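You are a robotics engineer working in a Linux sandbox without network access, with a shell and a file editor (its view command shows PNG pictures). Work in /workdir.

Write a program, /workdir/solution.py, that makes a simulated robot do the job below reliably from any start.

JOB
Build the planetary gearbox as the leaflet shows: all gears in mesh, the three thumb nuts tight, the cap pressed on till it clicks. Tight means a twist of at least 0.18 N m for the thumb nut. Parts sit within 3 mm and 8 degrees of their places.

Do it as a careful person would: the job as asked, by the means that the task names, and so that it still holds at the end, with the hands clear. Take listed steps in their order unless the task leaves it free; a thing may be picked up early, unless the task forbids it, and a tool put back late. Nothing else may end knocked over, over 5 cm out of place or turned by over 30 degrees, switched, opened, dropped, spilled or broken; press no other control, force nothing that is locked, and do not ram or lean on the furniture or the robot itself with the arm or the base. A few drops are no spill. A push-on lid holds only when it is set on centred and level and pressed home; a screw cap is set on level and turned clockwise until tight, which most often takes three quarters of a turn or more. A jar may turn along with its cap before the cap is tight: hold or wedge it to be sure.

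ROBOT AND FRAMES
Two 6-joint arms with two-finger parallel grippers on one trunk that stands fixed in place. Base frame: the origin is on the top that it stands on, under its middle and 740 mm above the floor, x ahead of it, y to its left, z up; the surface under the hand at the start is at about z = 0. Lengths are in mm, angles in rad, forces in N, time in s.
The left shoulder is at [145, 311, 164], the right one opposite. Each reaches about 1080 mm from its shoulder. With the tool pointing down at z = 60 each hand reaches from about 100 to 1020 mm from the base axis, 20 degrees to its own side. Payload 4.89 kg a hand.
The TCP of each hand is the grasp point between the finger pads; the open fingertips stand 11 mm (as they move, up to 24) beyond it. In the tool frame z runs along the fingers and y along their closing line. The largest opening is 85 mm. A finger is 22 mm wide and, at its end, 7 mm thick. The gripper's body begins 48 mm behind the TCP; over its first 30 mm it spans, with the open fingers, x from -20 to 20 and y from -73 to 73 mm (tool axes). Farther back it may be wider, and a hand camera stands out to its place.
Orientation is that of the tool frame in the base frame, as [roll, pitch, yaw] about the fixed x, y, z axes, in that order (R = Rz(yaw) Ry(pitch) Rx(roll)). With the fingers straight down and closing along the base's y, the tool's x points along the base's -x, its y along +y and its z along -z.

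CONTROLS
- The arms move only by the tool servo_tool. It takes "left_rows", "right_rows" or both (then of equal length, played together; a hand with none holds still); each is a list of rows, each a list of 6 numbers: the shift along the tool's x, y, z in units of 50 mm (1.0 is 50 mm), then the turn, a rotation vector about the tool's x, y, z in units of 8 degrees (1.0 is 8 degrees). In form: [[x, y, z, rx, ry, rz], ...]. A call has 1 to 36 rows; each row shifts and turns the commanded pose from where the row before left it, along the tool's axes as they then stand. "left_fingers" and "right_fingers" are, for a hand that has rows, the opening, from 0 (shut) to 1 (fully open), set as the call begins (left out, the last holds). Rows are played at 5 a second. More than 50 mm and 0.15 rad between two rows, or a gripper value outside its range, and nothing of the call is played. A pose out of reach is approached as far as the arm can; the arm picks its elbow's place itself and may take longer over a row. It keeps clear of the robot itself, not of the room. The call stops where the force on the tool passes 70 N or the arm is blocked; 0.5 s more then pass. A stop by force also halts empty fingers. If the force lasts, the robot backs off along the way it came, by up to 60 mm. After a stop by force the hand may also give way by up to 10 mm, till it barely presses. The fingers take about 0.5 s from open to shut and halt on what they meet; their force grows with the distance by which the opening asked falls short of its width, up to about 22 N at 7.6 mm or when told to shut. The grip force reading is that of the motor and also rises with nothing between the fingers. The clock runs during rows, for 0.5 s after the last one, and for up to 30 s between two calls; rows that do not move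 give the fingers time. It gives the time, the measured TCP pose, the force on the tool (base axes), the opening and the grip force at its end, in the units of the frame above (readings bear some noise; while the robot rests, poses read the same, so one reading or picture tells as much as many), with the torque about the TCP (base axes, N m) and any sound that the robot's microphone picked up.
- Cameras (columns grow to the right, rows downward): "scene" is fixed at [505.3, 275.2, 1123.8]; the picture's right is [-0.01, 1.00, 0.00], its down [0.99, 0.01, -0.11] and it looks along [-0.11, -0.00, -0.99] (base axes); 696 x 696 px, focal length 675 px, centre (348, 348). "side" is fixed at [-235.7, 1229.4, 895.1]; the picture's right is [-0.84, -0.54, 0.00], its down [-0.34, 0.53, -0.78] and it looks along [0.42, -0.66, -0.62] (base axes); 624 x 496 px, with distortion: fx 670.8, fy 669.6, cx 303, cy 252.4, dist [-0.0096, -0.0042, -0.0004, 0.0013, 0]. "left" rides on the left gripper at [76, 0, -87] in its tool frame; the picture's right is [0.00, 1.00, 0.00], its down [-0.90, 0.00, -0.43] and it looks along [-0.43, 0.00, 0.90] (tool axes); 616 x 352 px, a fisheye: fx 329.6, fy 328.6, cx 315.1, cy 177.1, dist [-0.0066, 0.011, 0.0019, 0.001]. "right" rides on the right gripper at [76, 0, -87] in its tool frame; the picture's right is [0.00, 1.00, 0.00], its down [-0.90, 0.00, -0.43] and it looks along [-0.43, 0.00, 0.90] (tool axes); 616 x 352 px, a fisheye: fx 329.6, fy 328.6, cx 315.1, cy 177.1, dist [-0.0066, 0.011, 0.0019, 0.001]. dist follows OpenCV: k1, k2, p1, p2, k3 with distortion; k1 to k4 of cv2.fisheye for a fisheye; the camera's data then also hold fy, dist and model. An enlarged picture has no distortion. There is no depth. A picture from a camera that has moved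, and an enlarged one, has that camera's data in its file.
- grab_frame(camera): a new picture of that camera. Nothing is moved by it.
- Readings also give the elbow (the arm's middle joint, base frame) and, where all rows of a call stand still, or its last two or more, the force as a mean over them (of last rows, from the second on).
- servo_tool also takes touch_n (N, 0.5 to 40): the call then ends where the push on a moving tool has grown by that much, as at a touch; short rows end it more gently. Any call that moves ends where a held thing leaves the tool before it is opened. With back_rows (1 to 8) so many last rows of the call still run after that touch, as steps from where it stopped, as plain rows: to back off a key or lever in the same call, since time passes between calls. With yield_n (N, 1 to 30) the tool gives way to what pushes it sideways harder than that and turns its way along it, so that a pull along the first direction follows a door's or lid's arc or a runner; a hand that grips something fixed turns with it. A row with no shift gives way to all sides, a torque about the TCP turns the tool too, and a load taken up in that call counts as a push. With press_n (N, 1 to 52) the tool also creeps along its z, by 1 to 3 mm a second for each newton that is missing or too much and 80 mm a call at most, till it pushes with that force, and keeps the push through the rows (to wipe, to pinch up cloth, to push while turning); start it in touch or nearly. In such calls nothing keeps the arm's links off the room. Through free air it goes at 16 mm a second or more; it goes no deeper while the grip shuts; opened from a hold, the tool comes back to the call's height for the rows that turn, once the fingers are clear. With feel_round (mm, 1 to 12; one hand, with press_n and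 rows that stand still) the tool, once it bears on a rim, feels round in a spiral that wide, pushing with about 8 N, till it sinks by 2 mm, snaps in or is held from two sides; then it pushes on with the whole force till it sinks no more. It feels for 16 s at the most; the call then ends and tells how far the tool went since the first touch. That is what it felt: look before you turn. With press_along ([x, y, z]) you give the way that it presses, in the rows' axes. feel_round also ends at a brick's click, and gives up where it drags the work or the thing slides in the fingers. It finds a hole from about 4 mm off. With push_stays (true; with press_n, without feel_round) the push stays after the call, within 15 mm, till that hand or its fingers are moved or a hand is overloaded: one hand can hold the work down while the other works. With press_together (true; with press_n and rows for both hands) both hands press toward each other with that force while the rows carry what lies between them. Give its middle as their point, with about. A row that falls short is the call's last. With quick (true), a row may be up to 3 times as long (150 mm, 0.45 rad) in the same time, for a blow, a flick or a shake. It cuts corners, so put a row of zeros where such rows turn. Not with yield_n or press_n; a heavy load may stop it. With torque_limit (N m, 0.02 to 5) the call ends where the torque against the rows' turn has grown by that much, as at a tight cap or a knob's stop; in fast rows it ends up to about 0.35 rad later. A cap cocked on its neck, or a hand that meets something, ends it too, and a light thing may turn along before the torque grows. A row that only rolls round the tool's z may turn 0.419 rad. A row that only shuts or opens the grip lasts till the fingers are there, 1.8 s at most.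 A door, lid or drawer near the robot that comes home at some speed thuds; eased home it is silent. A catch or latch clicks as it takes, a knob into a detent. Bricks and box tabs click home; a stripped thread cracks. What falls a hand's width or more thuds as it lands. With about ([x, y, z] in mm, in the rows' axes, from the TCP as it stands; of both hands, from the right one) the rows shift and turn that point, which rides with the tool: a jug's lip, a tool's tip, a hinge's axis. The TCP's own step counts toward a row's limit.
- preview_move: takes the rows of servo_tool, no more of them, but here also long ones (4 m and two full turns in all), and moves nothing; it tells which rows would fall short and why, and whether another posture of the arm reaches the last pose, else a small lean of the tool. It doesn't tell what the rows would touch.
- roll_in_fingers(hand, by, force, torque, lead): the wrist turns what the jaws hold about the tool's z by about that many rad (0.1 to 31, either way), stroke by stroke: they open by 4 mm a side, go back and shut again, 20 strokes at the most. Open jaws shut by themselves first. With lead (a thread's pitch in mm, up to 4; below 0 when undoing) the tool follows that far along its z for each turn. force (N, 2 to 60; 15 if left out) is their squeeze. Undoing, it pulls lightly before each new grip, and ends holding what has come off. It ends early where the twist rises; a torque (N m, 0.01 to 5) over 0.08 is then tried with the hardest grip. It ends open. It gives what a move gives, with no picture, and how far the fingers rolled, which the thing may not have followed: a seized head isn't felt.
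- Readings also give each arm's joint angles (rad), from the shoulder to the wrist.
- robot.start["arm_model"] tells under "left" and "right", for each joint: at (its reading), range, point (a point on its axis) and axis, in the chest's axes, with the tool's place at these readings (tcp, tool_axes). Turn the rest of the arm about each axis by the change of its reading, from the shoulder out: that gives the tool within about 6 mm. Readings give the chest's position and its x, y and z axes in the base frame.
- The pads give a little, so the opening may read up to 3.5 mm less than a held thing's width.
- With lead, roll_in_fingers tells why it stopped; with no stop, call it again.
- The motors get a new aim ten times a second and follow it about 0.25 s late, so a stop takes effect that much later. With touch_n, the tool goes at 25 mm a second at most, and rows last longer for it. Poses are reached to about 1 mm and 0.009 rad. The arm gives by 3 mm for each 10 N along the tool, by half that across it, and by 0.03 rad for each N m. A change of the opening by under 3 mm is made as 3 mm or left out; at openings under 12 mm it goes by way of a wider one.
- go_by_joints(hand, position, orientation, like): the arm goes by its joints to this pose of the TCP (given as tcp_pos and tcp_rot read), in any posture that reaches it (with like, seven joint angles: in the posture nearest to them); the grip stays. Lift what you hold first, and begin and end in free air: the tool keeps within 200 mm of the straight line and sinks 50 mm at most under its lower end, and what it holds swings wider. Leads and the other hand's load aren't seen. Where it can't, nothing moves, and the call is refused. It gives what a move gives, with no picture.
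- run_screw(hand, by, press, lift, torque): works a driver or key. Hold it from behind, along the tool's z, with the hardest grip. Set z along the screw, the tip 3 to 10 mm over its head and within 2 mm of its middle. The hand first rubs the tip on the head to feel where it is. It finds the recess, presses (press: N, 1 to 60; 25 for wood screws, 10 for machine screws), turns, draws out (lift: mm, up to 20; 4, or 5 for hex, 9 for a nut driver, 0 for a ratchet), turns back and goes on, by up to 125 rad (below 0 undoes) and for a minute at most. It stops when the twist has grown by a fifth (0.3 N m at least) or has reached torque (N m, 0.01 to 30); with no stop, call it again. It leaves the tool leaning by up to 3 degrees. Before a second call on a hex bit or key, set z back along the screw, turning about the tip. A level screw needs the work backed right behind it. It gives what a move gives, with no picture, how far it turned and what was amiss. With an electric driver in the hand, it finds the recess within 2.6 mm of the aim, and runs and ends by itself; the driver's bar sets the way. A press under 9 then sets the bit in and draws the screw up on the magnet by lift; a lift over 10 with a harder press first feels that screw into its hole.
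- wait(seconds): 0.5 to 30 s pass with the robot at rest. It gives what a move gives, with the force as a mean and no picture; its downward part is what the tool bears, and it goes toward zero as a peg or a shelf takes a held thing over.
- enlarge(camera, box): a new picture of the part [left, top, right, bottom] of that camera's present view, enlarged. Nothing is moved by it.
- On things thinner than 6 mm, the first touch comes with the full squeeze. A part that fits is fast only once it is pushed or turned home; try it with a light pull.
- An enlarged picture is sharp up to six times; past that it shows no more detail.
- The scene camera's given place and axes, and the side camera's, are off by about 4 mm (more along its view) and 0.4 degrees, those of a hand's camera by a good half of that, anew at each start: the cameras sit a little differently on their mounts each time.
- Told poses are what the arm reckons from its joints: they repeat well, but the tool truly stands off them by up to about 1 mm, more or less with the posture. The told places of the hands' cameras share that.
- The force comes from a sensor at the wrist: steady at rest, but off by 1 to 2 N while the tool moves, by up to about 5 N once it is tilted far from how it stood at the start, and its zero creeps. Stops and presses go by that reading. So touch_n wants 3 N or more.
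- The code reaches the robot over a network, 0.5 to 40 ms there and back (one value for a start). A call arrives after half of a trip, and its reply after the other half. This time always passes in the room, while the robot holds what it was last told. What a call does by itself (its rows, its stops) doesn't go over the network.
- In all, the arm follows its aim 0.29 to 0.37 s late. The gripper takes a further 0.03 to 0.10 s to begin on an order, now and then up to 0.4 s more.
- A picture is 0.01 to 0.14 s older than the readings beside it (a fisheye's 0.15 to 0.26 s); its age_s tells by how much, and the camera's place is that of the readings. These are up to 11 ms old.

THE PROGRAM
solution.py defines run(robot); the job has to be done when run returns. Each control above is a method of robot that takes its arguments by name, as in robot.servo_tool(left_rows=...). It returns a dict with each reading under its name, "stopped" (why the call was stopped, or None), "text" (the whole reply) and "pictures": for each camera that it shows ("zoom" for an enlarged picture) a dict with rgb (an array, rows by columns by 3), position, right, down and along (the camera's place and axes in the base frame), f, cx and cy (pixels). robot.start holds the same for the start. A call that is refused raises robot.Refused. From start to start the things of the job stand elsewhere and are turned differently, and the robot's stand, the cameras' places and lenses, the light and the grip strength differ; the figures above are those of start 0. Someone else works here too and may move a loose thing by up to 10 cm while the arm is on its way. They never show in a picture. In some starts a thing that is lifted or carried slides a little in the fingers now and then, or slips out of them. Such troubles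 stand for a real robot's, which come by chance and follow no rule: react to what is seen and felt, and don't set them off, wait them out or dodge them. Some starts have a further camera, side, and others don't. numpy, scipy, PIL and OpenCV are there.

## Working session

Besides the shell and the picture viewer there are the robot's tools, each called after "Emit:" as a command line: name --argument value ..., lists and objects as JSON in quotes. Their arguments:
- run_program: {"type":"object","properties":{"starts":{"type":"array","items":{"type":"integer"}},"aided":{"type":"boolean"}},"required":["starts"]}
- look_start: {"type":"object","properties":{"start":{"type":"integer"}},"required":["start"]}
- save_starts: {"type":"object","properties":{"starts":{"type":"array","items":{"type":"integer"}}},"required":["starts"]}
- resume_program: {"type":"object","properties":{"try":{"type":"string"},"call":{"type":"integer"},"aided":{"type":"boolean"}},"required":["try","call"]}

Start 0 reads:
clock: 0.0
left_tcp_pos: [510.2, 603.3, 315.1]
left_tcp_rot: [3.141, 0.0, -3.142]
left_force: [0.0, 0.0, 0.0]
left_ft_torque: [0.0, 0.0, 0.0]
left_width: 85.2
left_grip_force: 0.0
left_joint angles: [-0.667, -0.056, 0.0, 1.705, 1.651, 1.571, -0.667]
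left_elbow: [46.2, 400.1, 588.1]
right_tcp_pos: [471.8, 49.8, 286.8]
right_tcp_rot: [-3.141, -0.002, 3.141]
right_force: [0.0, 0.0, 0.0]
right_ft_torque: [0.0, 0.0, 0.0]
right_width: 85.2
right_grip_force: 0.0
right_joint angles: [0.635, 0.288, 0.0, 1.393, 1.679, 1.571, 0.635]
right_elbow: [153.0, -343.1, 571.9]
chest position: [-0.1, -0.1, 164.2]
chest axes: [[1.0, 0.0, 0.0], [0.0, 1.0, 0.0], [0.0, 0.0, 1.0]]
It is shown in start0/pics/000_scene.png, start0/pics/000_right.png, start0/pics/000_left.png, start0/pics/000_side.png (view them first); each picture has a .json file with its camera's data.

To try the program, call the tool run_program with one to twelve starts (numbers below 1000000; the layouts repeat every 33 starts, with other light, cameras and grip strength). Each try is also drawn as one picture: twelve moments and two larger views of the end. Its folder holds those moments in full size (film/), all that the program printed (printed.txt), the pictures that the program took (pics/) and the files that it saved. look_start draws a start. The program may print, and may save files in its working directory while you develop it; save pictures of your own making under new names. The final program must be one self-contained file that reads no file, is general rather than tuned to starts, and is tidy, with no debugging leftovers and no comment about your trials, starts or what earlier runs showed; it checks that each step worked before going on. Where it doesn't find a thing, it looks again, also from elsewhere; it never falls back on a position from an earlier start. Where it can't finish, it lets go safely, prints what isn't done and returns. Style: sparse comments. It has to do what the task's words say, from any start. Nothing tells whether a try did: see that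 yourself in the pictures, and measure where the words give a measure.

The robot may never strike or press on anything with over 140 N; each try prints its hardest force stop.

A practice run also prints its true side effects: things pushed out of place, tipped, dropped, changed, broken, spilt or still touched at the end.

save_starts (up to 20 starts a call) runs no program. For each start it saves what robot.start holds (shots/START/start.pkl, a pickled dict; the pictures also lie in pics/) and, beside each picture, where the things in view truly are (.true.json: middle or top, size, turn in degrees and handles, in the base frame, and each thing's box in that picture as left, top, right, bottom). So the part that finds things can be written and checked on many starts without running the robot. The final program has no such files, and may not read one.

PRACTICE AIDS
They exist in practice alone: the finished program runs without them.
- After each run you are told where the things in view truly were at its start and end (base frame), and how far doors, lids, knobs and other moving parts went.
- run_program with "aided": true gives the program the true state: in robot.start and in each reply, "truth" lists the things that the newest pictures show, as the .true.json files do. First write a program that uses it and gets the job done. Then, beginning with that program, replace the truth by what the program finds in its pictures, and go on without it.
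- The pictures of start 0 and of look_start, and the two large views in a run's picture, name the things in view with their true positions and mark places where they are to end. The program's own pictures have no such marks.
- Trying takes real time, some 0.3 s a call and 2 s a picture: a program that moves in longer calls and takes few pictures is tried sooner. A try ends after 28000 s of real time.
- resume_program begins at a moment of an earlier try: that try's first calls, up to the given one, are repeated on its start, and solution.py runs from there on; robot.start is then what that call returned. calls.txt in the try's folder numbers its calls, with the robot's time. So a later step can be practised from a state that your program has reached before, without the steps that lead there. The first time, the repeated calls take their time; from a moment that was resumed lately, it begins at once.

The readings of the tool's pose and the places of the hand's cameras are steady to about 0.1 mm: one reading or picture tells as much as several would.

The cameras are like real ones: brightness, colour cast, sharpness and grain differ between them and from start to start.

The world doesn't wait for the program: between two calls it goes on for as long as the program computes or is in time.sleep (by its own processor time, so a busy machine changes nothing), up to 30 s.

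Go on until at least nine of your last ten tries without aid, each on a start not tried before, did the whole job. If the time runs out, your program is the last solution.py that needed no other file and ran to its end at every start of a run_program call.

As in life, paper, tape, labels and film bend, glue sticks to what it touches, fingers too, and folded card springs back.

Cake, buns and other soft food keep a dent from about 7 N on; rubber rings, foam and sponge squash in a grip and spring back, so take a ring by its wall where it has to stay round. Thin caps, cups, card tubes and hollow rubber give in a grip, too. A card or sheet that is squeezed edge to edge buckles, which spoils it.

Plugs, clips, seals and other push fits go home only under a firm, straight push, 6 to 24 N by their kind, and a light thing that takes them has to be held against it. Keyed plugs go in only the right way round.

```bash
cd /workdir; ls -laR . | head -60; for f in start0/pics/*.json; do echo $f; cat $f; echo; done; nproc; free -g; python3 -V
```

```text
.:
total 16
drwxr-xr-x  4 agent agent 4096 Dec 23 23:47 .
drwxr-xr-x 22 root  root  4096 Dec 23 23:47 ..
drwxr-xr-x  2 agent agent 4096 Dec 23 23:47 pics
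drwxr-xr-x  3 agent agent 4096 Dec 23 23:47 start0

./pics:
total 8
drwxr-xr-x 2 agent agent 4096 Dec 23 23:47 .
drwxr-xr-x 4 agent agent 4096 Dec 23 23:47 ..

./start0:
total 12
drwxr-xr-x 3 agent agent 4096 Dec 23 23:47 .
drwxr-xr-x 4 agent agent 4096 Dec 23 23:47 ..
drwxr-xr-x 2 agent agent 4096 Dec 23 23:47 pics

./start0/pics:
total 1756
drwxr-xr-x 2 agent agent   4096 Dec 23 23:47 .
drwxr-xr-x 3 agent agent   4096 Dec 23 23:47 ..
-rw-r--r-- 1 agent agent    264 Jan  1  1970 000_left.json
-rw-r--r-- 1 agent agent 312988 Jan  1  1970 000_left.png
-rw-r--r-- 1 agent agent    266 Jan  1  1970 000_right.json
-rw-r--r-- 1 agent agent 290950 Jan  1  1970 000_right.png
-rw-r--r-- 1 agent agent    194 Jan  1  1970 000_scene.json
-rw-r--r-- 1 agent agent 667859 Jan  1  1970 000_scene.png
-rw-r--r-- 1 agent agent    276 Jan  1  1970 000_side.json
-rw-r--r-- 1 agent agent 491482 Jan  1  1970 000_side.png
start0/pics/000_left.json
{"position": [434.0, 603.7, 400.7], "right": [-0.0009, 1.0, -0.0003], "down": [0.9025, 0.0009, 0.4307], "along": [0.4307, 0.0, -0.9025], "f": 329.6, "cx": 315.1, "cy": 177.1, "fy": 328.6, "dist": [-0.0066, 0.011, 0.0019, 0.001], "model": "fisheye", "age_s": 0.181}
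start0/pics/000_right.json
{"position": [397.4, 49.8, 375.5], "right": [-0.0007, 1.0, -0.0015], "down": [0.9029, 0.0013, 0.4299], "along": [0.4299, -0.001, -0.9029], "f": 329.6, "cx": 315.1, "cy": 177.1, "fy": 328.6, "dist": [-0.0066, 0.011, 0.0019, 0.001], "model": "fisheye", "age_s": 0.192}
start0/pics/000_scene.json
{"position": [505.3, 275.2, 1123.8], "right": [-0.0145, 0.9999, 0.0], "down": [0.9939, 0.0144, -0.1091], "along": [-0.109, -0.0016, -0.994], "f": 675.1, "cx": 348.0, "cy": 348.0, "age_s": 0.102}
start0/pics/000_side.json
{"position": [-235.7, 1229.4, 895.1], "right": [-0.8434, -0.5373, 0.0], "down": [-0.3353, 0.5263, -0.7814], "along": [0.4199, -0.659, -0.624], "f": 670.8, "cx": 303.0, "cy": 252.4, "fy": 669.6, "dist": [-0.0096, -0.0042, -0.0004, 0.0013, 0], "model": "radial", "age_s": 0.107}
2
               total        used        free      shared  buff/cache   available
Mem:               3           0           3           0           0           3
Swap:              0           0           0
Python 3.13.15
```

View /workdir/start0/pics/000_scene.png

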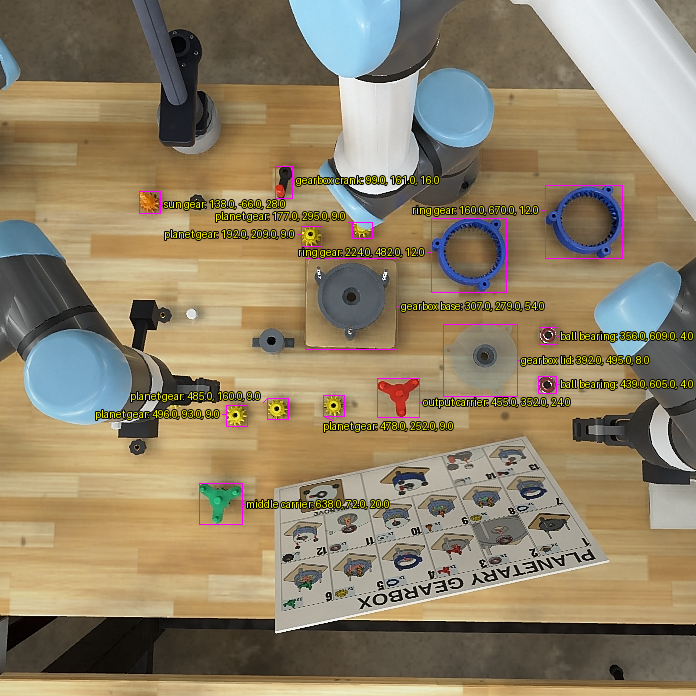

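View /workdir/start0/pics/000_right.png

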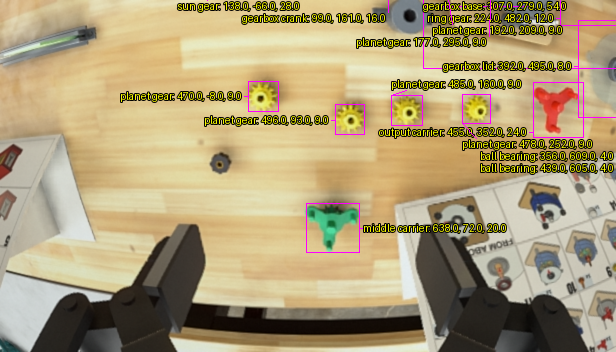

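View /workdir/start0/pics/000_left.png

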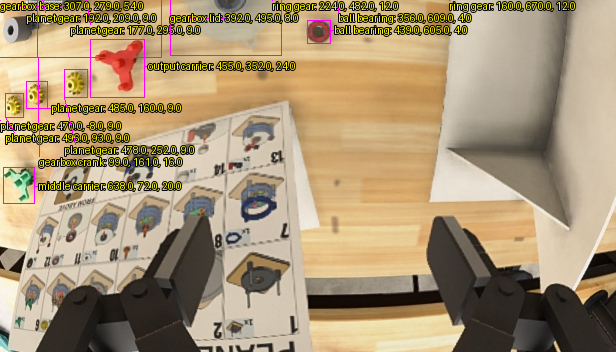

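View /workdir/start0/pics/000_side.png

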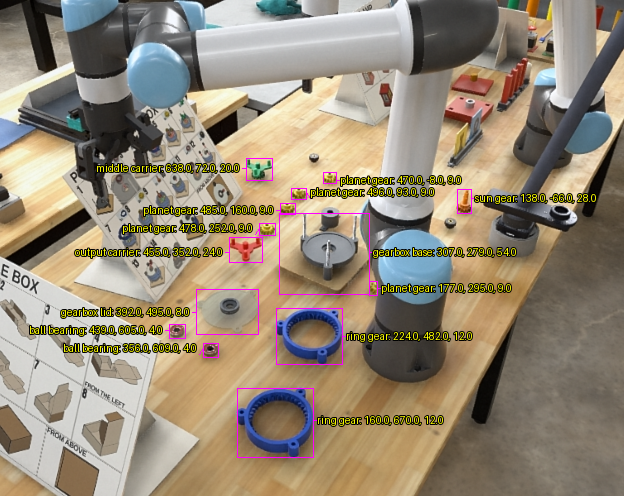

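Emit:
save_starts --starts '[0,1,2,3,4,5,6,7,8,9,10,11,12,13,14,15,16,17,18,19]'

```text
shots/0: start.pkl, pics/000_scene.true.json, pics/000_right.true.json, pics/000_left.true.json, pics/000_side.true.json
shots/1: start.pkl, pics/000_scene.true.json, pics/000_right.true.json, pics/000_left.true.json, pics/000_side.true.json
shots/2: start.pkl, pics/000_scene.true.json, pics/000_right.true.json, pics/000_left.true.json, pics/000_side.true.json
shots/3: start.pkl, pics/000_scene.true.json, pics/000_right.true.json, pics/000_left.true.json, pics/000_side.true.json
shots/4: start.pkl, pics/000_scene.true.json, pics/000_right.true.json, pics/000_left.true.json, pics/000_side.true.json
shots/5: start.pkl, pics/000_scene.true.json, pics/000_right.true.json, pics/000_left.true.json, pics/000_side.true.json
shots/6: start.pkl, pics/000_scene.true.json, pics/000_right.true.json, pics/000_left.true.json, pics/000_side.true.json
shots/7: start.pkl, pics/000_scene.true.json, pics/000_right.true.json, pics/000_left.true.json, pics/000_side.true.json
shots/8: start.pkl, pics/000_scene.true.json, pics/000_right.true.json, pics/000_left.true.json, pics/000_side.true.json
shots/9: start.pkl, pics/000_scene.true.json, pics/000_right.true.json, pics/000_left.true.json, pics/000_side.true.json
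shots/10: start.pkl, pics/000_scene.true.json, pics/000_right.true.json, pics/000_left.true.json, pics/000_side.true.json
shots/11: start.pkl, pics/000_scene.true.json, pics/000_right.true.json, pics/000_left.true.json, pics/000_side.true.json
shots/12: start.pkl, pics/000_scene.true.json, pics/000_right.true.json, pics/000_left.true.json, pics/000_side.true.json
shots/13: start.pkl, pics/000_scene.true.json, pics/000_right.true.json, pics/000_left.true.json, pics/000_side.true.json
shots/14: start.pkl, pics/000_scene.true.json, pics/000_right.true.json, pics/000_left.true.json, pics/000_side.true.json
shots/15: start.pkl, pics/000_scene.true.json, pics/000_right.true.json, pics/000_left.true.json, pics/000_side.true.json
shots/16: start.pkl, pics/000_scene.true.json, pics/000_right.true.json, pics/000_left.true.json, pics/000_side.true.json
shots/17: start.pkl, pics/000_scene.true.json, pics/000_right.true.json, pics/000_left.true.json, pics/000_side.true.json
shots/18: start.pkl, pics/000_scene.true.json, pics/000_right.true.json, pics/000_left.true.json, pics/000_side.true.json
shots/19: start.pkl, pics/000_scene.true.json, pics/000_right.true.json, pics/000_left.true.json, pics/000_side.true.json
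```

```bash
cd /workdir; ls -R shots/0; cat shots/0/pics/000_scene.true.json; echo; python3 -c "
import pickle
d=pickle.load(open('shots/0/start.pkl','rb'))
for k,v in d.items():
    if k=='pictures':
        for c,p in v.items(): print(c,{a:(b if a!='rgb' else b.shape) for a,b in p.items()})
    else: print(k,v)
"; pip list 2>/dev/null
```

```text
shots/0:
pics
start.pkl

shots/0/pics:
000_left.json
000_left.png
000_left.true.json
000_right.json
000_right.png
000_right.true.json
000_scene.json
000_scene.png
000_scene.true.json
000_side.json
000_side.png
000_side.true.json
{"time_s": 0.0, "things": [{"name": "gearbox base", "centre": [307.0, 279.0, 54.0], "size": [150.0, 150.0, 109.0], "yaw": -91.0, "tilt": 0, "foot_top_z": [0.0, 109.0], "box": [305, 258, 397, 349]}, {"name": "ring gear", "centre": [224.0, 482.0, 12.0], "size": [121.0, 124.0, 24.0], "yaw": -71.0, "tilt": 0, "foot_top_z": [0.0, 24.0], "box": [431, 218, 506, 292]}, {"name": "ring gear", "centre": [160.0, 670.0, 12.0], "size": [121.0, 124.0, 24.0], "yaw": 177.0, "tilt": 0, "foot_top_z": [0.0, 24.0], "box": [545, 185, 622, 258]}, {"name": "output carrier", "centre": [455.0, 352.0, 24.0], "size": [68.0, 61.0, 47.0], "yaw": -24.0, "tilt": 0, "foot_top_z": [0.0, 47.0], "box": [377, 378, 419, 417]}, {"name": "middle carrier", "centre": [638.0, 72.0, 20.0], "size": [68.0, 61.0, 40.0], "yaw": 86.0, "tilt": 0, "foot_top_z": [0.0, 40.0], "box": [199, 483, 242, 524]}, {"name": "planet gear", "centre": [470.0, -8.0, 9.0], "size": [34.0, 34.0, 18.0], "yaw": 37.0, "tilt": 0, "foot_top_z": [0.0, 18.0]}, {"name": "planet gear", "centre": [192.0, 209.0, 9.0], "size": [34.0, 34.0, 18.0], "yaw": 7.0, "tilt": 0, "foot_top_z": [0.0, 18.0], "box": [301, 226, 321, 246]}, {"name": "planet gear", "centre": [177.0, 295.0, 9.0], "size":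 [34.0, 34.0, 18.0], "yaw": 50.0, "tilt": 0, "foot_top_z": [0.0, 18.0], "box": [352, 222, 372, 238]}, {"name": "planet gear", "centre": [485.0, 160.0, 9.0], "size": [34.0, 34.0, 18.0], "yaw": -180.0, "tilt": 0, "foot_top_z": [0.0, 18.0], "box": [267, 398, 288, 419]}, {"name": "planet gear", "centre": [496.0, 93.0, 9.0], "size": [34.0, 34.0, 18.0], "yaw": 148.0, "tilt": 0, "foot_top_z": [0.0, 18.0], "box": [226, 405, 247, 426]}, {"name": "planet gear", "centre": [478.0, 252.0, 9.0], "size": [34.0, 34.0, 18.0], "yaw": -109.0, "tilt": 0, "foot_top_z": [0.0, 18.0], "box": [323, 395, 344, 416]}, {"name": "sun gear", "centre": [138.0, -66.0, 28.0], "size": [34.0, 34.0, 56.0], "yaw": 55.0, "tilt": 0, "foot_top_z": [0.0, 56.0], "box": [139, 191, 160, 213]}, {"name": "gearbox lid", "centre": [392.0, 495.0, 8.0], "size": [121.0, 124.0, 15.0], "yaw": 171.0, "tilt": 0, "foot_top_z": [0.0, 15.0], "box": [443, 324, 517, 396]}, {"name": "ball bearing", "centre": [356.0, 609.0, 4.0], "size": [28.0, 28.0, 8.0], "yaw": -177.0, "tilt": 0, "foot_top_z": [0.0, 8.0], "box": [539, 327, 557, 344]}, {"name": "ball bearing", "centre": [439.0, 605.0, 4.0], "size": [28.0, 28.0, 8.0], "yaw": 7.0, "tilt": 0, "foot_top_z": [0.0, 8.0], "box": [538, 376, 556, 393]}, {"name": "gearbox crank", "centre": [99.0, 161.0, 16.0], "size": [54.0, 22.0, 32.0], "yaw": -12.0, "tilt": 0, "foot_top_z": [0.0, 32.0], "box": [275, 166, 292, 198]}]}
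stopped None
text clock: 0.0
left_tcp_pos: [510.2, 603.3, 315.1]
left_tcp_rot: [3.141, 0.0, -3.142]
left_force: [0.0, 0.0, 0.0]
left_ft_torque: [0.0, 0.0, 0.0]
left_width: 85.2
left_grip_force: 0.0
left_joint angles: [-0.667, -0.056, 0.0, 1.705, 1.651, 1.571, -0.667]
left_elbow: [46.2, 400.1, 588.1]
right_tcp_pos: [471.8, 49.8, 286.8]
right_tcp_rot: [-3.141, -0.002, 3.141]
right_force: [0.0, 0.0, 0.0]
right_ft_torque: [0.0, 0.0, 0.0]
right_width: 85.2
right_grip_force: 0.0
right_joint angles: [0.635, 0.288, 0.0, 1.393, 1.679, 1.571, 0.635]
right_elbow: [153.0, -343.1, 571.9]
chest position: [-0.1, -0.1, 164.2]
chest axes: [[1.0, 0.0, 0.0], [0.0, 1.0, 0.0], [0.0, 0.0, 1.0]]
clock 0.0
left_tcp_pos [510.2, 603.3, 315.1]
left_tcp_rot [3.141, 0.0, -3.142]
left_force [0.0, 0.0, 0.0]
left_ft_torque [0.0, 0.0, 0.0]
left_width 85.2
left_grip_force 0.0
left_joint angles [-0.667, -0.056, 0.0, 1.705, 1.651, 1.571, -0.667]
left_elbow [46.2, 400.1, 588.1]
right_tcp_pos [471.8, 49.8, 286.8]
right_tcp_rot [-3.141, -0.002, 3.141]
right_force [0.0, 0.0, 0.0]
right_ft_torque [0.0, 0.0, 0.0]
right_width 85.2
right_grip_force 0.0
right_joint angles [0.635, 0.288, 0.0, 1.393, 1.679, 1.571, 0.635]
right_elbow [153.0, -343.1, 571.9]
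chest position [-0.1, -0.1, 164.2]
chest axes [[1.0, 0.0, 0.0], [0.0, 1.0, 0.0], [0.0, 0.0, 1.0]]
scene {'position': array([ 505.3,  275.2, 1123.8]), 'right': array([-0.0145,  0.9999,  0.    ]), 'down': array([ 0.9939,  0.0144, -0.1091]), 'along': array([-0.109 , -0.0016, -0.994 ]), 'f': 675.1, 'cx': 348.0, 'cy': 348.0, 'age_s': 0.102, 'rgb': (696, 696, 3)}
right {'position': array([397.4,  49.8, 375.5]), 'right': array([-7.0e-04,  1.0e+00, -1.5e-03]), 'down': array([0.9029, 0.0013, 0.4299]), 'along': array([ 0.4299, -0.001 , -0.9029]), 'f': 329.6, 'cx': 315.1, 'cy': 177.1, 'fy': 328.6, 'dist': array([-0.0066,  0.011 ,  0.0019,  0.001 ]), 'model': 'fisheye', 'age_s': 0.192, 'rgb': (352, 616, 3)}
left {'position': array([434. , 603.7, 400.7]), 'right': array([-9.e-04,  1.e+00, -3.e-04]), 'down': array([9.025e-01, 9.000e-04, 4.307e-01]), 'along': array([ 0.4307,  0.    , -0.9025]), 'f': 329.6, 'cx': 315.1, 'cy': 177.1, 'fy': 328.6, 'dist': array([-0.0066,  0.011 ,  0.0019,  0.001 ]), 'model': 'fisheye', 'age_s': 0.181, 'rgb': (352, 616, 3)}
side {'position': array([-235.7, 1229.4,  895.1]), 'right': array([-0.8434, -0.5373,  0.    ]), 'down': array([-0.3353,  0.5263, -0.7814]), 'along': array([ 0.4199, -0.659 , -0.624 ]), 'f': 670.8, 'cx': 303.0, 'cy': 252.4, 'fy': 669.6, 'dist': array([-0.0096, -0.0042, -0.0004,  0.0013,  0.    ]), 'model': 'radial', 'age_s': 0.107, 'rgb': (496, 624, 3)}
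arm_model {'left': {'at': [-0.66584, -0.0555, 0.0, 1.70588, 1.65056, 1.5708, -0.66602], 'range': [[-2.96706, 2.96706], [-1.65806, 1.95477], [0.0, 0.0], [0.03491, 2.86234], [-1.15192, 4.76475], [-2.96706, 2.96706], [-3.05433, 3.05433]], 'point': [[60.0, 420.0, 0.0], [145.3, 311.5, 0.0], [145.3, 311.5, 0.0], [45.8, 399.9, 424.4], [353.0, 641.3, 393.3], [431.5, 541.5, 393.3], [510.2, 603.2, 293.3]], 'axis': [[0.0, 0.0, -1.0], [-0.6178, 0.7864, 0.0], [0.0, 0.0, 0.0], [-0.6178, 0.7864, 0.0], [0.6178, -0.7864, 0.0], [0.7864, 0.6178, 0.0003], [-0.0003, -0.0002, 1.0]], 'slides': [False, False, False, False, False, False, False], 'tcp': [510.2, 603.3, 151.2], 'tool_axes': [[-1.0, 0.0001, -0.0003], [0.0001, 1.0, 0.0002], [0.0003, 0.0002, -1.0]]}, 'right': {'at': [0.6346, 0.28798, 0.0, 1.39225, 1.67901, 1.57062, 0.63513], 'range': [[-2.96706, 2.96706], [-1.65806, 1.95477], [0.0, 0.0], [0.03491, 2.86234], [-1.15192, 4.76475], [-2.96706, 2.96706], [-3.05433, 3.05433]], 'point': [[60.0, -420.0, 0.0], [-21.8, -308.9, 0.0], [-21.8, -308.9, 0.0], [153.0, -342.8, 407.5], [466.8, -111.8, 364.8], [391.5, -9.5, 364.8], [471.9, 49.7, 264.7]], 'axis': [[0.0, 0.0, 1.0], [-0.5929, 0.8053, 0.0], [0.0, 0.0, 0.0], [-0.5929, 0.8053, 0.0], [0.5929, -0.8053, 0.0], [-0.8053, -0.5929, 0.0012], [-0.001, -0.0006, -1.0]], 'slides': [False, False, False, False, False, False, False], 'tcp': [471.8, 49.7, 122.6], 'tool_axes': [[-1.0, 0.0006, 0.001], [0.0006, 1.0, -0.0006], [-0.001, -0.0006, -1.0]]}}
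```

Emit:
save_starts --starts '[20,21,22,23,24,25,26,27,28,29,30,31,32]'

```text
shots/20: start.pkl, pics/000_scene.true.json, pics/000_right.true.json, pics/000_left.true.json, pics/000_side.true.json
shots/21: start.pkl, pics/000_scene.true.json, pics/000_right.true.json, pics/000_left.true.json, pics/000_side.true.json
shots/22: start.pkl, pics/000_scene.true.json, pics/000_right.true.json, pics/000_left.true.json, pics/000_side.true.json
shots/23: start.pkl, pics/000_scene.true.json, pics/000_right.true.json, pics/000_left.true.json, pics/000_side.true.json
shots/24: start.pkl, pics/000_scene.true.json, pics/000_right.true.json, pics/000_left.true.json, pics/000_side.true.json
shots/25: start.pkl, pics/000_scene.true.json, pics/000_right.true.json, pics/000_left.true.json, pics/000_side.true.json
shots/26: start.pkl, pics/000_scene.true.json, pics/000_right.true.json, pics/000_left.true.json, pics/000_side.true.json
shots/27: start.pkl, pics/000_scene.true.json, pics/000_right.true.json, pics/000_left.true.json, pics/000_side.true.json
shots/28: start.pkl, pics/000_scene.true.json, pics/000_right.true.json, pics/000_left.true.json, pics/000_side.true.json
shots/29: start.pkl, pics/000_scene.true.json, pics/000_right.true.json, pics/000_left.true.json, pics/000_side.true.json
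shots/30: start.pkl, pics/000_scene.true.json, pics/000_right.true.json, pics/000_left.true.json, pics/000_side.true.json
shots/31: start.pkl, pics/000_scene.true.json, pics/000_right.true.json, pics/000_left.true.json, pics/000_side.true.json
shots/32: start.pkl, pics/000_scene.true.json, pics/000_right.true.json, pics/000_left.true.json, pics/000_side.true.json
```

```bash
cd /workdir; mkdir -p view; python3 -c "
import pickle, numpy as np
from PIL import Image, ImageDraw
for g in range(0,33,6):
    W=Image.new('RGB',(696*3,696*2))
    for i in range(6):
        s=g+i
        if s>32: break
        d=pickle.load(open(f'shots/{s}/start.pkl','rb'))
        im=Image.fromarray(d['pictures']['scene']['rgb'])
        print(s, im.size, list(d['pictures']), d['pictures']['scene']['position'], d['pictures']['scene']['f'], d['pictures']['scene'].get('model'), d['left_tcp_pos'], d['right_tcp_pos'], d['pictures']['left']['rgb'].shape, d['pictures']['left']['f'],d['pictures']['left'].get('model'))
        ImageDraw.Draw(im).text((5,5),str(s),fill='red',font_size=30)
        W.paste(im,(696*(i%3),696*(i//3)))
    W.save(f'view/m{g}.png')
"; python3 -c "import cv2,scipy,numpy;print(cv2.__version__,scipy.__version__,numpy.__version__)"; python3 -c "import matplotlib"; python3 -c "import torch"; python3 -c "import mujoco"; which gcc
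```

```text
0 (696, 696) ['scene', 'right', 'left', 'side'] [ 505.3  275.2 1123.8] 675.1 None [510.2, 603.3, 315.1] [471.8, 49.8, 286.8] (352, 616, 3) 329.6 fisheye
1 (696, 696) ['scene', 'right', 'left', 'side'] [ 140.3  137.3 1138.4] 695.8 None [536.3, 375.4, 271.1] [636.8, -241.1, 258.5] (352, 616, 3) 329.6 fisheye
2 (696, 696) ['scene', 'right', 'left', 'side'] [ 448.7   64.5 1153.2] 712.7 None [648.9, 473.3, 313.1] [545.8, -132.5, 288.5] (352, 616, 3) 329.6 fisheye
3 (696, 696) ['scene', 'right', 'left', 'side'] [  58.2  191.5 1152.7] 712.7 None [539.4, 154.4, 314.2] [634.1, -431.0, 327.9] (352, 616, 3) 329.6 fisheye
4 (696, 696) ['scene', 'right', 'left', 'side'] [ 185.8   96.8 1118.3] 624.9 None [532.8, 175.6, 355.4] [621.7, -311.4, 299.1] (352, 616, 3) 329.6 fisheye
5 (696, 696) ['scene', 'right', 'left', 'side'] [ -21.  -200.  1121.2] 795.7 None [489.6, 274.4, 332.1] [513.9, -224.5, 335.5] (352, 616, 3) 329.6 fisheye
6 (696, 696) ['scene', 'right', 'left', 'side'] [ 913.4 -310.6 1444.7] 775.8 None [386.7, -31.6, 344.9] [507.6, -626.0, 253.9] (352, 616, 3) 329.6 fisheye
7 (696, 696) ['scene', 'right', 'left', 'side'] [  84.4  187.2 1173.5] 658.2 None [536.3, 165.4, 337.3] [623.5, -408.8, 329.4] (352, 616, 3) 329.6 fisheye
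8 (696, 696) ['scene', 'right', 'left', 'side'] [ 989.  -102.8  738.2] 591.0 None [550.8, 107.5, 284.5] [519.6, -332.9, 342.7] (352, 616, 3) 329.6 fisheye
9 (696, 696) ['scene', 'right', 'left', 'side'] [  18.2   27.4 1046.4] 778.5 None [539.7, 562.5, 329.4] [474.0, 29.3, 268.5] (352, 616, 3) 329.6 fisheye
10 (696, 696) ['scene', 'right', 'left', 'side'] [  54.3   95.1 1077.2] 633.5 None [382.8, 498.0, 346.9] [469.8, 68.3, 270.6] (352, 616, 3) 329.6 fisheye
11 (696, 696) ['scene', 'right', 'left', 'side'] [  27.4   11.9 1111.6] 707.8 None [560.2, 26.9, 329.3] [464.9, -412.1, 355.7] (352, 616, 3) 329.6 fisheye
12 (696, 696) ['scene', 'right', 'left', 'side'] [  47.1   50.1 1169.9] 637.5 None [659.5, 432.4, 314.4] [552.5, -97.4, 264.6] (352, 616, 3) 329.6 fisheye
13 (696, 696) ['scene', 'right', 'left', 'side'] [ 111.2  -95.8 1143.4] 800.8 None [559.3, 276.2, 266.5] [530.4, -182.4, 297.4] (352, 616, 3) 329.6 fisheye
14 (696, 696) ['scene', 'right', 'left', 'side'] [   9.7   65.1 1117.3] 748.0 None [518.4, 214.9, 336.9] [601.2, -349.6, 294.6] (352, 616, 3) 329.6 fisheye
15 (696, 696) ['scene', 'right', 'left', 'side'] [ -44.    97.3 1130.8] 718.0 None [564.7, 332.0, 265.1] [546.5, -129.4, 326.8] (352, 616, 3) 329.6 fisheye
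16 (696, 696) ['scene', 'right', 'left', 'side'] [  88.5  115.9 1128.1] 646.4 None [538.6, 158.4, 310.5] [483.2, -284.0, 320.8] (352, 616, 3) 329.6 fisheye
17 (696, 696) ['scene', 'right', 'left', 'side'] [ 136.9   71.4 1122.5] 677.9 None [573.6, 336.5, 348.6] [537.4, -161.3, 332.4] (352, 616, 3) 329.6 fisheye
18 (696, 696) ['scene', 'right', 'left', 'side'] [ 480.   140.6 1163.7] 674.4 None [638.0, 479.7, 290.4] [591.8, -134.2, 278.6] (352, 616, 3) 329.6 fisheye
19 (696, 696) ['scene', 'right', 'left', 'side'] [  54.   -99.4 1113. ] 667.9 None [557.4, 64.5, 339.0] [513.8, -371.7, 259.9] (352, 616, 3) 329.6 fisheye
20 (696, 696) ['scene', 'right', 'left', 'side'] [ 117.8   19.7 1114.6] 706.0 None [557.0, 67.3, 287.9] [489.7, -436.7, 263.2] (352, 616, 3) 329.6 fisheye
21 (696, 696) ['scene', 'right', 'left', 'side'] [ -95.3  -13.8 1485.6] 956.1 None [487.8, 630.8, 297.7] [473.6, 27.0, 300.5] (352, 616, 3) 329.6 fisheye
22 (696, 696) ['scene', 'right', 'left', 'side'] [  54.5   75.5 1168.8] 614.7 None [608.1, 296.9, 358.1] [552.4, -246.6, 275.2] (352, 616, 3) 329.6 fisheye
23 (696, 696) ['scene', 'right', 'left', 'side'] [ -13.7  136.9 1111. ] 713.3 None [550.6, 108.3, 289.6] [578.4, -354.6, 303.9] (352, 616, 3) 329.6 fisheye
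24 (696, 696) ['scene', 'right', 'left', 'side'] [ 590.  -247.7 1526.1] 830.5 None [474.6, 3.3, 266.1] [481.4, -581.8, 349.5] (352, 616, 3) 329.6 fisheye
25 (696, 696) ['scene', 'right', 'left', 'side'] [ 471.6  350.1 1472.5] 956.1 None [447.7, 507.2, 264.8] [474.4, 2.9, 272.0] (352, 616, 3) 329.6 fisheye
26 (696, 696) ['scene', 'right', 'left', 'side'] [-101.6  -16.3  840.3] 280.8 None [559.5, 39.8, 332.7] [340.5, -748.5, 289.9] (352, 616, 3) 329.6 fisheye
27 (696, 696) ['scene', 'right', 'left', 'side'] [  63.8   -1.3 1128.1] 608.3 None [545.0, 133.7, 319.8] [483.8, -282.6, 340.1] (352, 616, 3) 329.6 fisheye
28 (696, 696) ['scene', 'right', 'left', 'side'] [-112.  -152.2 1579.1] 895.3 None [388.3, -19.8, 333.7] [496.4, -554.2, 322.1] (352, 616, 3) 329.6 fisheye
29 (696, 696) ['scene', 'right', 'left', 'side'] [  34.3  136.9 1062.3] 742.4 None [541.6, 147.2, 315.0] [637.3, -276.1, 260.2] (352, 616, 3) 329.6 fisheye
30 (696, 696) ['scene', 'right', 'left', 'side'] [  23.1  280.9 1075.7] 746.0 None [545.6, 131.3, 280.7] [570.6, -417.4, 273.3] (352, 616, 3) 329.6 fisheye
31 (696, 696) ['scene', 'right', 'left', 'side'] [  82.2  175.9 1112.8] 724.5 None [537.3, 268.2, 316.3] [520.7, -208.6, 357.6] (352, 616, 3) 329.6 fisheye
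32 (696, 696) ['scene', 'right', 'left', 'side'] [-100.8    2.7  839.2] 337.9 None [541.6, 292.6, 343.1] [620.0, -192.7, 286.1] (352, 616, 3) 329.6 fisheye
4.12.0 1.16.1 2.3.5Traceback (most recent call last):
  File "<string>", line 1, in <module>
    import matplotlib
ModuleNotFoundError: No module named 'matplotlib'
Traceback (most recent call last):
  File "<string>", line 1, in <module>
    import torch
ModuleNotFoundError: No module named 'torch'
which: no gcc in (/usr/local/sbin:/usr/local/bin:/usr/sbin:/usr/bin:/sbin:/bin)
```

View /workdir/view/m0.png

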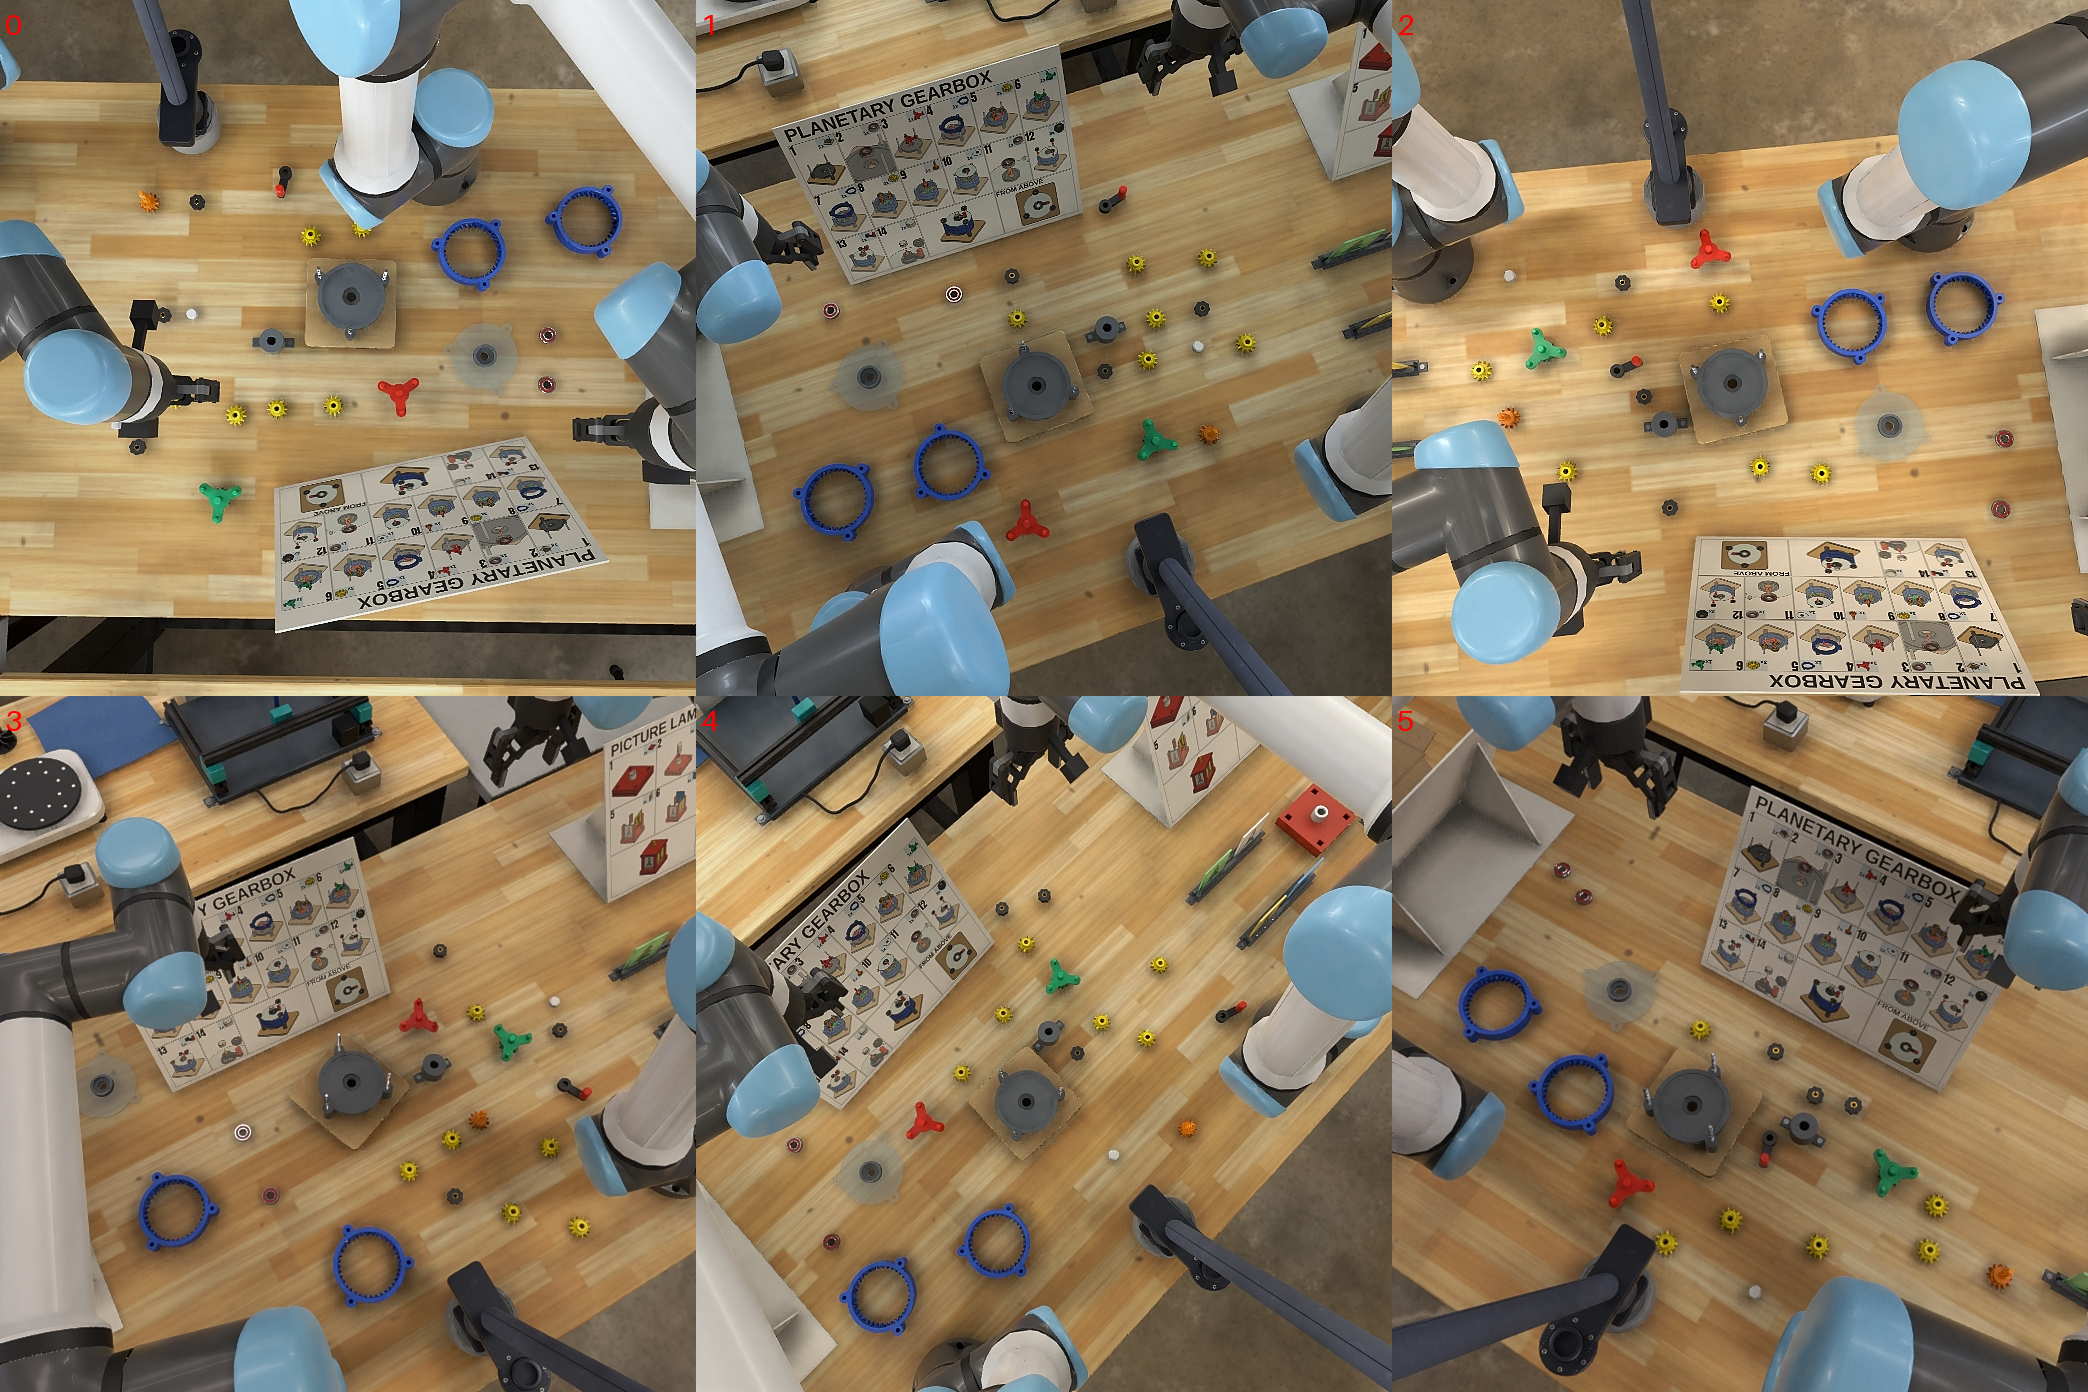

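```bash
cd /workdir; cat > solution.py <<'EOF'
import numpy as np, time
from PIL import Image
def run(robot):
    boxes=[(70,40,390,290),(95,115,215,235),(190,85,310,205),(275,55,395,175),(110,175,230,295),(200,145,320,265),(275,115,395,235),(280,320,400,440),(120,325,230,435),(380,295,490,405)]
    for i,b in enumerate(boxes):
        t=time.time()
        r=robot.enlarge(camera='scene',box=list(b))
        p=r['pictures']['zoom']
        print(time.time()-t,r['text'],{k:(v if k!='rgb' else v.shape) for k,v in p.items()})
EOF
cat shots/1/pics/000_scene.true.json; echo; cat shots/1/pics/000_side.true.json;  echo; cat shots/0/pics/000_right.true.json
```

```text
{"time_s": 0.0, "things": [{"name": "gearbox base", "centre": [325.0, 91.0, 54.0], "size": [150.0, 150.0, 109.0], "yaw": -89.0, "tilt": 0, "foot_top_z": [0.0, 109.0], "box": [284, 331, 397, 443]}, {"name": "ring gear", "centre": [255.0, 263.0, 12.0], "size": [121.0, 124.0, 24.0], "yaw": -93.0, "tilt": 0, "foot_top_z": [0.0, 24.0], "box": [218, 423, 295, 500]}, {"name": "ring gear", "centre": [258.0, 452.0, 12.0], "size": [121.0, 124.0, 24.0], "yaw": -27.0, "tilt": 0, "foot_top_z": [0.0, 24.0], "box": [97, 463, 178, 542]}, {"name": "output carrier", "centre": [119.0, 181.0, 24.0], "size": [68.0, 61.0, 47.0], "yaw": -164.0, "tilt": 0, "foot_top_z": [0.0, 47.0], "box": [310, 499, 354, 541]}, {"name": "middle carrier", "centre": [173.0, -52.0, 20.0], "size": [68.0, 61.0, 40.0], "yaw": -150.0, "tilt": 0, "foot_top_z": [0.0, 40.0], "box": [441, 419, 482, 461]}, {"name": "planet gear", "centre": [369.0, -137.0, 9.0], "size": [34.0, 34.0, 18.0], "yaw": 149.0, "tilt": 0, "foot_top_z": [0.0, 18.0], "box": [449, 309, 470, 329]}, {"name": "planet gear", "centre": [444.0, 83.0, 9.0], "size": [34.0, 34.0, 18.0], "yaw": 175.0,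 "tilt": 0, "foot_top_z": [0.0, 18.0], "box": [312, 309, 332, 329]}, {"name": "planet gear", "centre": [470.0, -140.0, 9.0], "size": [34.0, 34.0, 18.0], "yaw": -58.0, "tilt": 0, "foot_top_z": [0.0, 18.0], "box": [430, 254, 450, 274]}, {"name": "planet gear", "centre": [440.0, -260.0, 9.0], "size": [34.0, 34.0, 18.0], "yaw": 110.0, "tilt": 0, "foot_top_z": [0.0, 18.0], "box": [501, 249, 522, 269]}, {"name": "planet gear", "centre": [280.0, -264.0, 9.0], "size": [34.0, 34.0, 18.0], "yaw": -44.0, "tilt": 0, "foot_top_z": [0.0, 18.0], "box": [539, 333, 560, 354]}, {"name": "planet gear", "centre": [306.0, -99.0, 9.0], "size": [34.0, 34.0, 18.0], "yaw": -163.0, "tilt": 0, "foot_top_z": [0.0, 18.0], "box": [441, 350, 462, 371]}, {"name": "sun gear", "centre": [159.0, -150.0, 28.0], "size": [34.0, 34.0, 56.0], "yaw": -136.0, "tilt": 0, "foot_top_z": [0.0, 56.0], "box": [502, 424, 524, 446]}, {"name": "gearbox lid", "centre": [429.0, 353.0, 8.0], "size": [121.0, 124.0, 15.0], "yaw": -7.0, "tilt": 0, "foot_top_z": [0.0, 15.0], "box": [133, 339, 208, 411]}, {"name": "ball bearing", "centre": [560.0, 377.0, 4.0], "size": [28.0, 28.0, 8.0], "yaw": -59.0, "tilt": 0, "foot_top_z": [0.0, 8.0], "box": [126, 302, 144, 319]}, {"name": "ball bearing", "centre": [519.0, 172.0, 4.0], "size": [28.0, 28.0, 8.0], "yaw": -17.0, "tilt": 0, "foot_top_z": [0.0, 8.0], "box": [250, 286, 267, 303]}, {"name": "gearbox crank", "centre": [592.0, -141.0, 16.0], "size": [54.0, 22.0, 32.0], "yaw": -73.0, "tilt": 0, "foot_top_z": [0.0, 32.0], "box": [403, 186, 431, 214]}]}
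{"time_s": 0.0, "things": [{"name": "gearbox base", "centre": [325.0, 91.0, 54.0], "size": [150.0, 150.0, 109.0], "yaw": -89.0, "tilt": 0, "foot_top_z": [0.0, 109.0], "box": [294, 235, 380, 326]}, {"name": "ring gear", "centre": [255.0, 263.0, 12.0], "size": [121.0, 124.0, 24.0], "yaw": -93.0, "tilt": 0, "foot_top_z": [0.0, 24.0], "box": [401, 247, 463, 300]}, {"name": "ring gear", "centre": [258.0, 452.0, 12.0], "size": [121.0, 124.0, 24.0], "yaw": -27.0, "tilt": 0, "foot_top_z": [0.0, 24.0], "box": [494, 256, 562, 313]}, {"name": "output carrier", "centre": [119.0, 181.0, 24.0], "size": [68.0, 61.0, 47.0], "yaw": -164.0, "tilt": 0, "foot_top_z": [0.0, 47.0], "box": [378, 201, 409, 228]}, {"name": "middle carrier", "centre": [173.0, -52.0, 20.0], "size": [68.0, 61.0, 40.0], "yaw": -150.0, "tilt": 0, "foot_top_z": [0.0, 40.0], "box": [265, 208, 296, 234]}, {"name": "planet gear", "centre": [369.0, -137.0, 9.0], "size": [34.0, 34.0, 18.0], "yaw": 149.0, "tilt": 0, "foot_top_z": [0.0, 18.0], "box": [209, 281, 227, 297]}, {"name": "planet gear", "centre": [444.0, 83.0, 9.0], "size": [34.0, 34.0, 18.0], "yaw": 175.0, "tilt": 0, "foot_top_z": [0.0, 18.0], "box": [315, 330, 334, 348]}, {"name": "planet gear", "centre": [470.0, -140.0, 9.0], "size": [34.0, 34.0, 18.0], "yaw": -58.0, "tilt": 0, "foot_top_z": [0.0, 18.0], "box": [190, 323, 209, 341]}, {"name": "planet gear", "centre": [440.0, -260.0, 9.0], "size": [34.0, 34.0, 18.0], "yaw": 110.0, "tilt": 0, "foot_top_z": [0.0, 18.0], "box": [134, 300, 154, 317]}, {"name": "planet gear", "centre": [280.0, -264.0, 9.0], "size": [34.0, 34.0, 18.0], "yaw": -44.0, "tilt": 0, "foot_top_z": [0.0, 18.0], "box": [163, 241, 180, 255]}, {"name": "planet gear", "centre": [306.0, -99.0, 9.0], "size": [34.0, 34.0, 18.0], "yaw": -163.0, "tilt":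 0, "foot_top_z": [0.0, 18.0], "box": [237, 262, 254, 276]}, {"name": "sun gear", "centre": [159.0, -150.0, 28.0], "size": [34.0, 34.0, 56.0], "yaw": -136.0, "tilt": 0, "foot_top_z": [0.0, 56.0], "box": [233, 198, 248, 223]}, {"name": "gearbox lid", "centre": [429.0, 353.0, 8.0], "size": [121.0, 124.0, 15.0], "yaw": -7.0, "tilt": 0, "foot_top_z": [0.0, 15.0], "box": [442, 324, 514, 385]}, {"name": "ball bearing", "centre": [560.0, 377.0, 4.0], "size": [28.0, 28.0, 8.0], "yaw": -59.0, "tilt": 0, "foot_top_z": [0.0, 8.0], "box": [486, 419, 505, 438]}, {"name": "ball bearing", "centre": [519.0, 172.0, 4.0], "size": [28.0, 28.0, 8.0], "yaw": -17.0, "tilt": 0, "foot_top_z": [0.0, 8.0], "box": [360, 377, 377, 393]}, {"name": "gearbox crank", "centre": [592.0, -141.0, 16.0], "size": [54.0, 22.0, 32.0], "yaw": -73.0, "tilt": 0, "foot_top_z": [0.0, 32.0], "box": [157, 380, 193, 397]}]}
{"time_s": 0.0, "things": [{"name": "gearbox base", "centre": [307.0, 279.0, 54.0], "size": [150.0, 150.0, 109.0], "yaw": -91.0, "tilt": 0, "foot_top_z": [0.0, 109.0], "box": [423, -107, 631, 68]}, {"name": "ring gear", "centre": [224.0, 482.0, 12.0], "size": [121.0, 124.0, 24.0], "yaw": -71.0, "tilt": 0, "foot_top_z": [0.0, 24.0], "box": [560, -114, 676, 25]}, {"name": "ring gear", "centre": [160.0, 670.0, 12.0], "size": [121.0, 124.0, 24.0], "yaw": 177.0, "tilt": 0, "foot_top_z": [0.0, 24.0]}, {"name": "output carrier", "centre": [455.0, 352.0, 24.0], "size": [68.0, 61.0, 47.0], "yaw": -24.0, "tilt": 0, "foot_top_z": [0.0, 47.0], "box": [533, 82, 583, 137]}, {"name": "middle carrier", "centre": [638.0, 72.0, 20.0], "size": [68.0, 61.0, 40.0], "yaw": 86.0, "tilt": 0, "foot_top_z": [0.0, 40.0], "box": [306, 203, 359, 252]}, {"name": "planet gear", "centre": [470.0, -8.0, 9.0], "size": [34.0, 34.0,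 18.0], "yaw": 37.0, "tilt": 0, "foot_top_z": [0.0, 18.0], "box": [248, 81, 278, 111]}, {"name": "planet gear", "centre": [192.0, 209.0, 9.0], "size": [34.0, 34.0, 18.0], "yaw": 7.0, "tilt": 0, "foot_top_z": [0.0, 18.0], "box": [432, -138, 472, -103]}, {"name": "planet gear", "centre": [177.0, 295.0, 9.0], "size": [34.0, 34.0, 18.0], "yaw": 50.0, "tilt": 0, "foot_top_z": [0.0, 18.0], "box": [493, -134, 535, -95]}, {"name": "planet gear", "centre": [485.0, 160.0, 9.0], "size": [34.0, 34.0, 18.0], "yaw": -180.0, "tilt": 0, "foot_top_z": [0.0, 18.0], "box": [391, 95, 422, 125]}, {"name": "planet gear", "centre": [496.0, 93.0, 9.0], "size": [34.0, 34.0, 18.0], "yaw": 148.0, "tilt": 0, "foot_top_z": [0.0, 18.0], "box": [335, 104, 364, 134]}, {"name": "planet gear", "centre": [478.0, 252.0, 9.0], "size": [34.0, 34.0, 18.0], "yaw": -109.0, "tilt": 0, "foot_top_z": [0.0, 18.0], "box": [462, 94, 490, 123]}, {"name": "sun gear", "centre": [138.0, -66.0, 28.0], "size": [34.0, 34.0, 56.0], "yaw": 55.0, "tilt": 0, "foot_top_z": [0.0, 56.0], "box": [178, -194, 237, -144]}, {"name": "gearbox lid", "centre": [392.0, 495.0, 8.0], "size": [121.0, 124.0, 15.0], "yaw": 171.0, "tilt": 0, "foot_top_z": [0.0, 15.0], "box": [578, 20, 647, 117]}, {"name": "ball bearing", "centre": [356.0, 609.0, 4.0], "size": [28.0, 28.0, 8.0], "yaw": -177.0, "tilt": 0, "foot_top_z": [0.0, 8.0], "box": [645, 46, 662, 70]}, {"name": "ball bearing", "centre": [439.0, 605.0, 4.0], "size": [28.0, 28.0, 8.0], "yaw": 7.0, "tilt": 0, "foot_top_z": [0.0, 8.0], "box": [636, 95, 651, 115]}, {"name": "gearbox crank", "centre": [99.0, 161.0, 16.0], "size": [54.0, 22.0, 32.0], "yaw": -12.0, "tilt": 0, "foot_top_z": [0.0, 32.0], "box": [392, -197, 428, -167]}]}
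```

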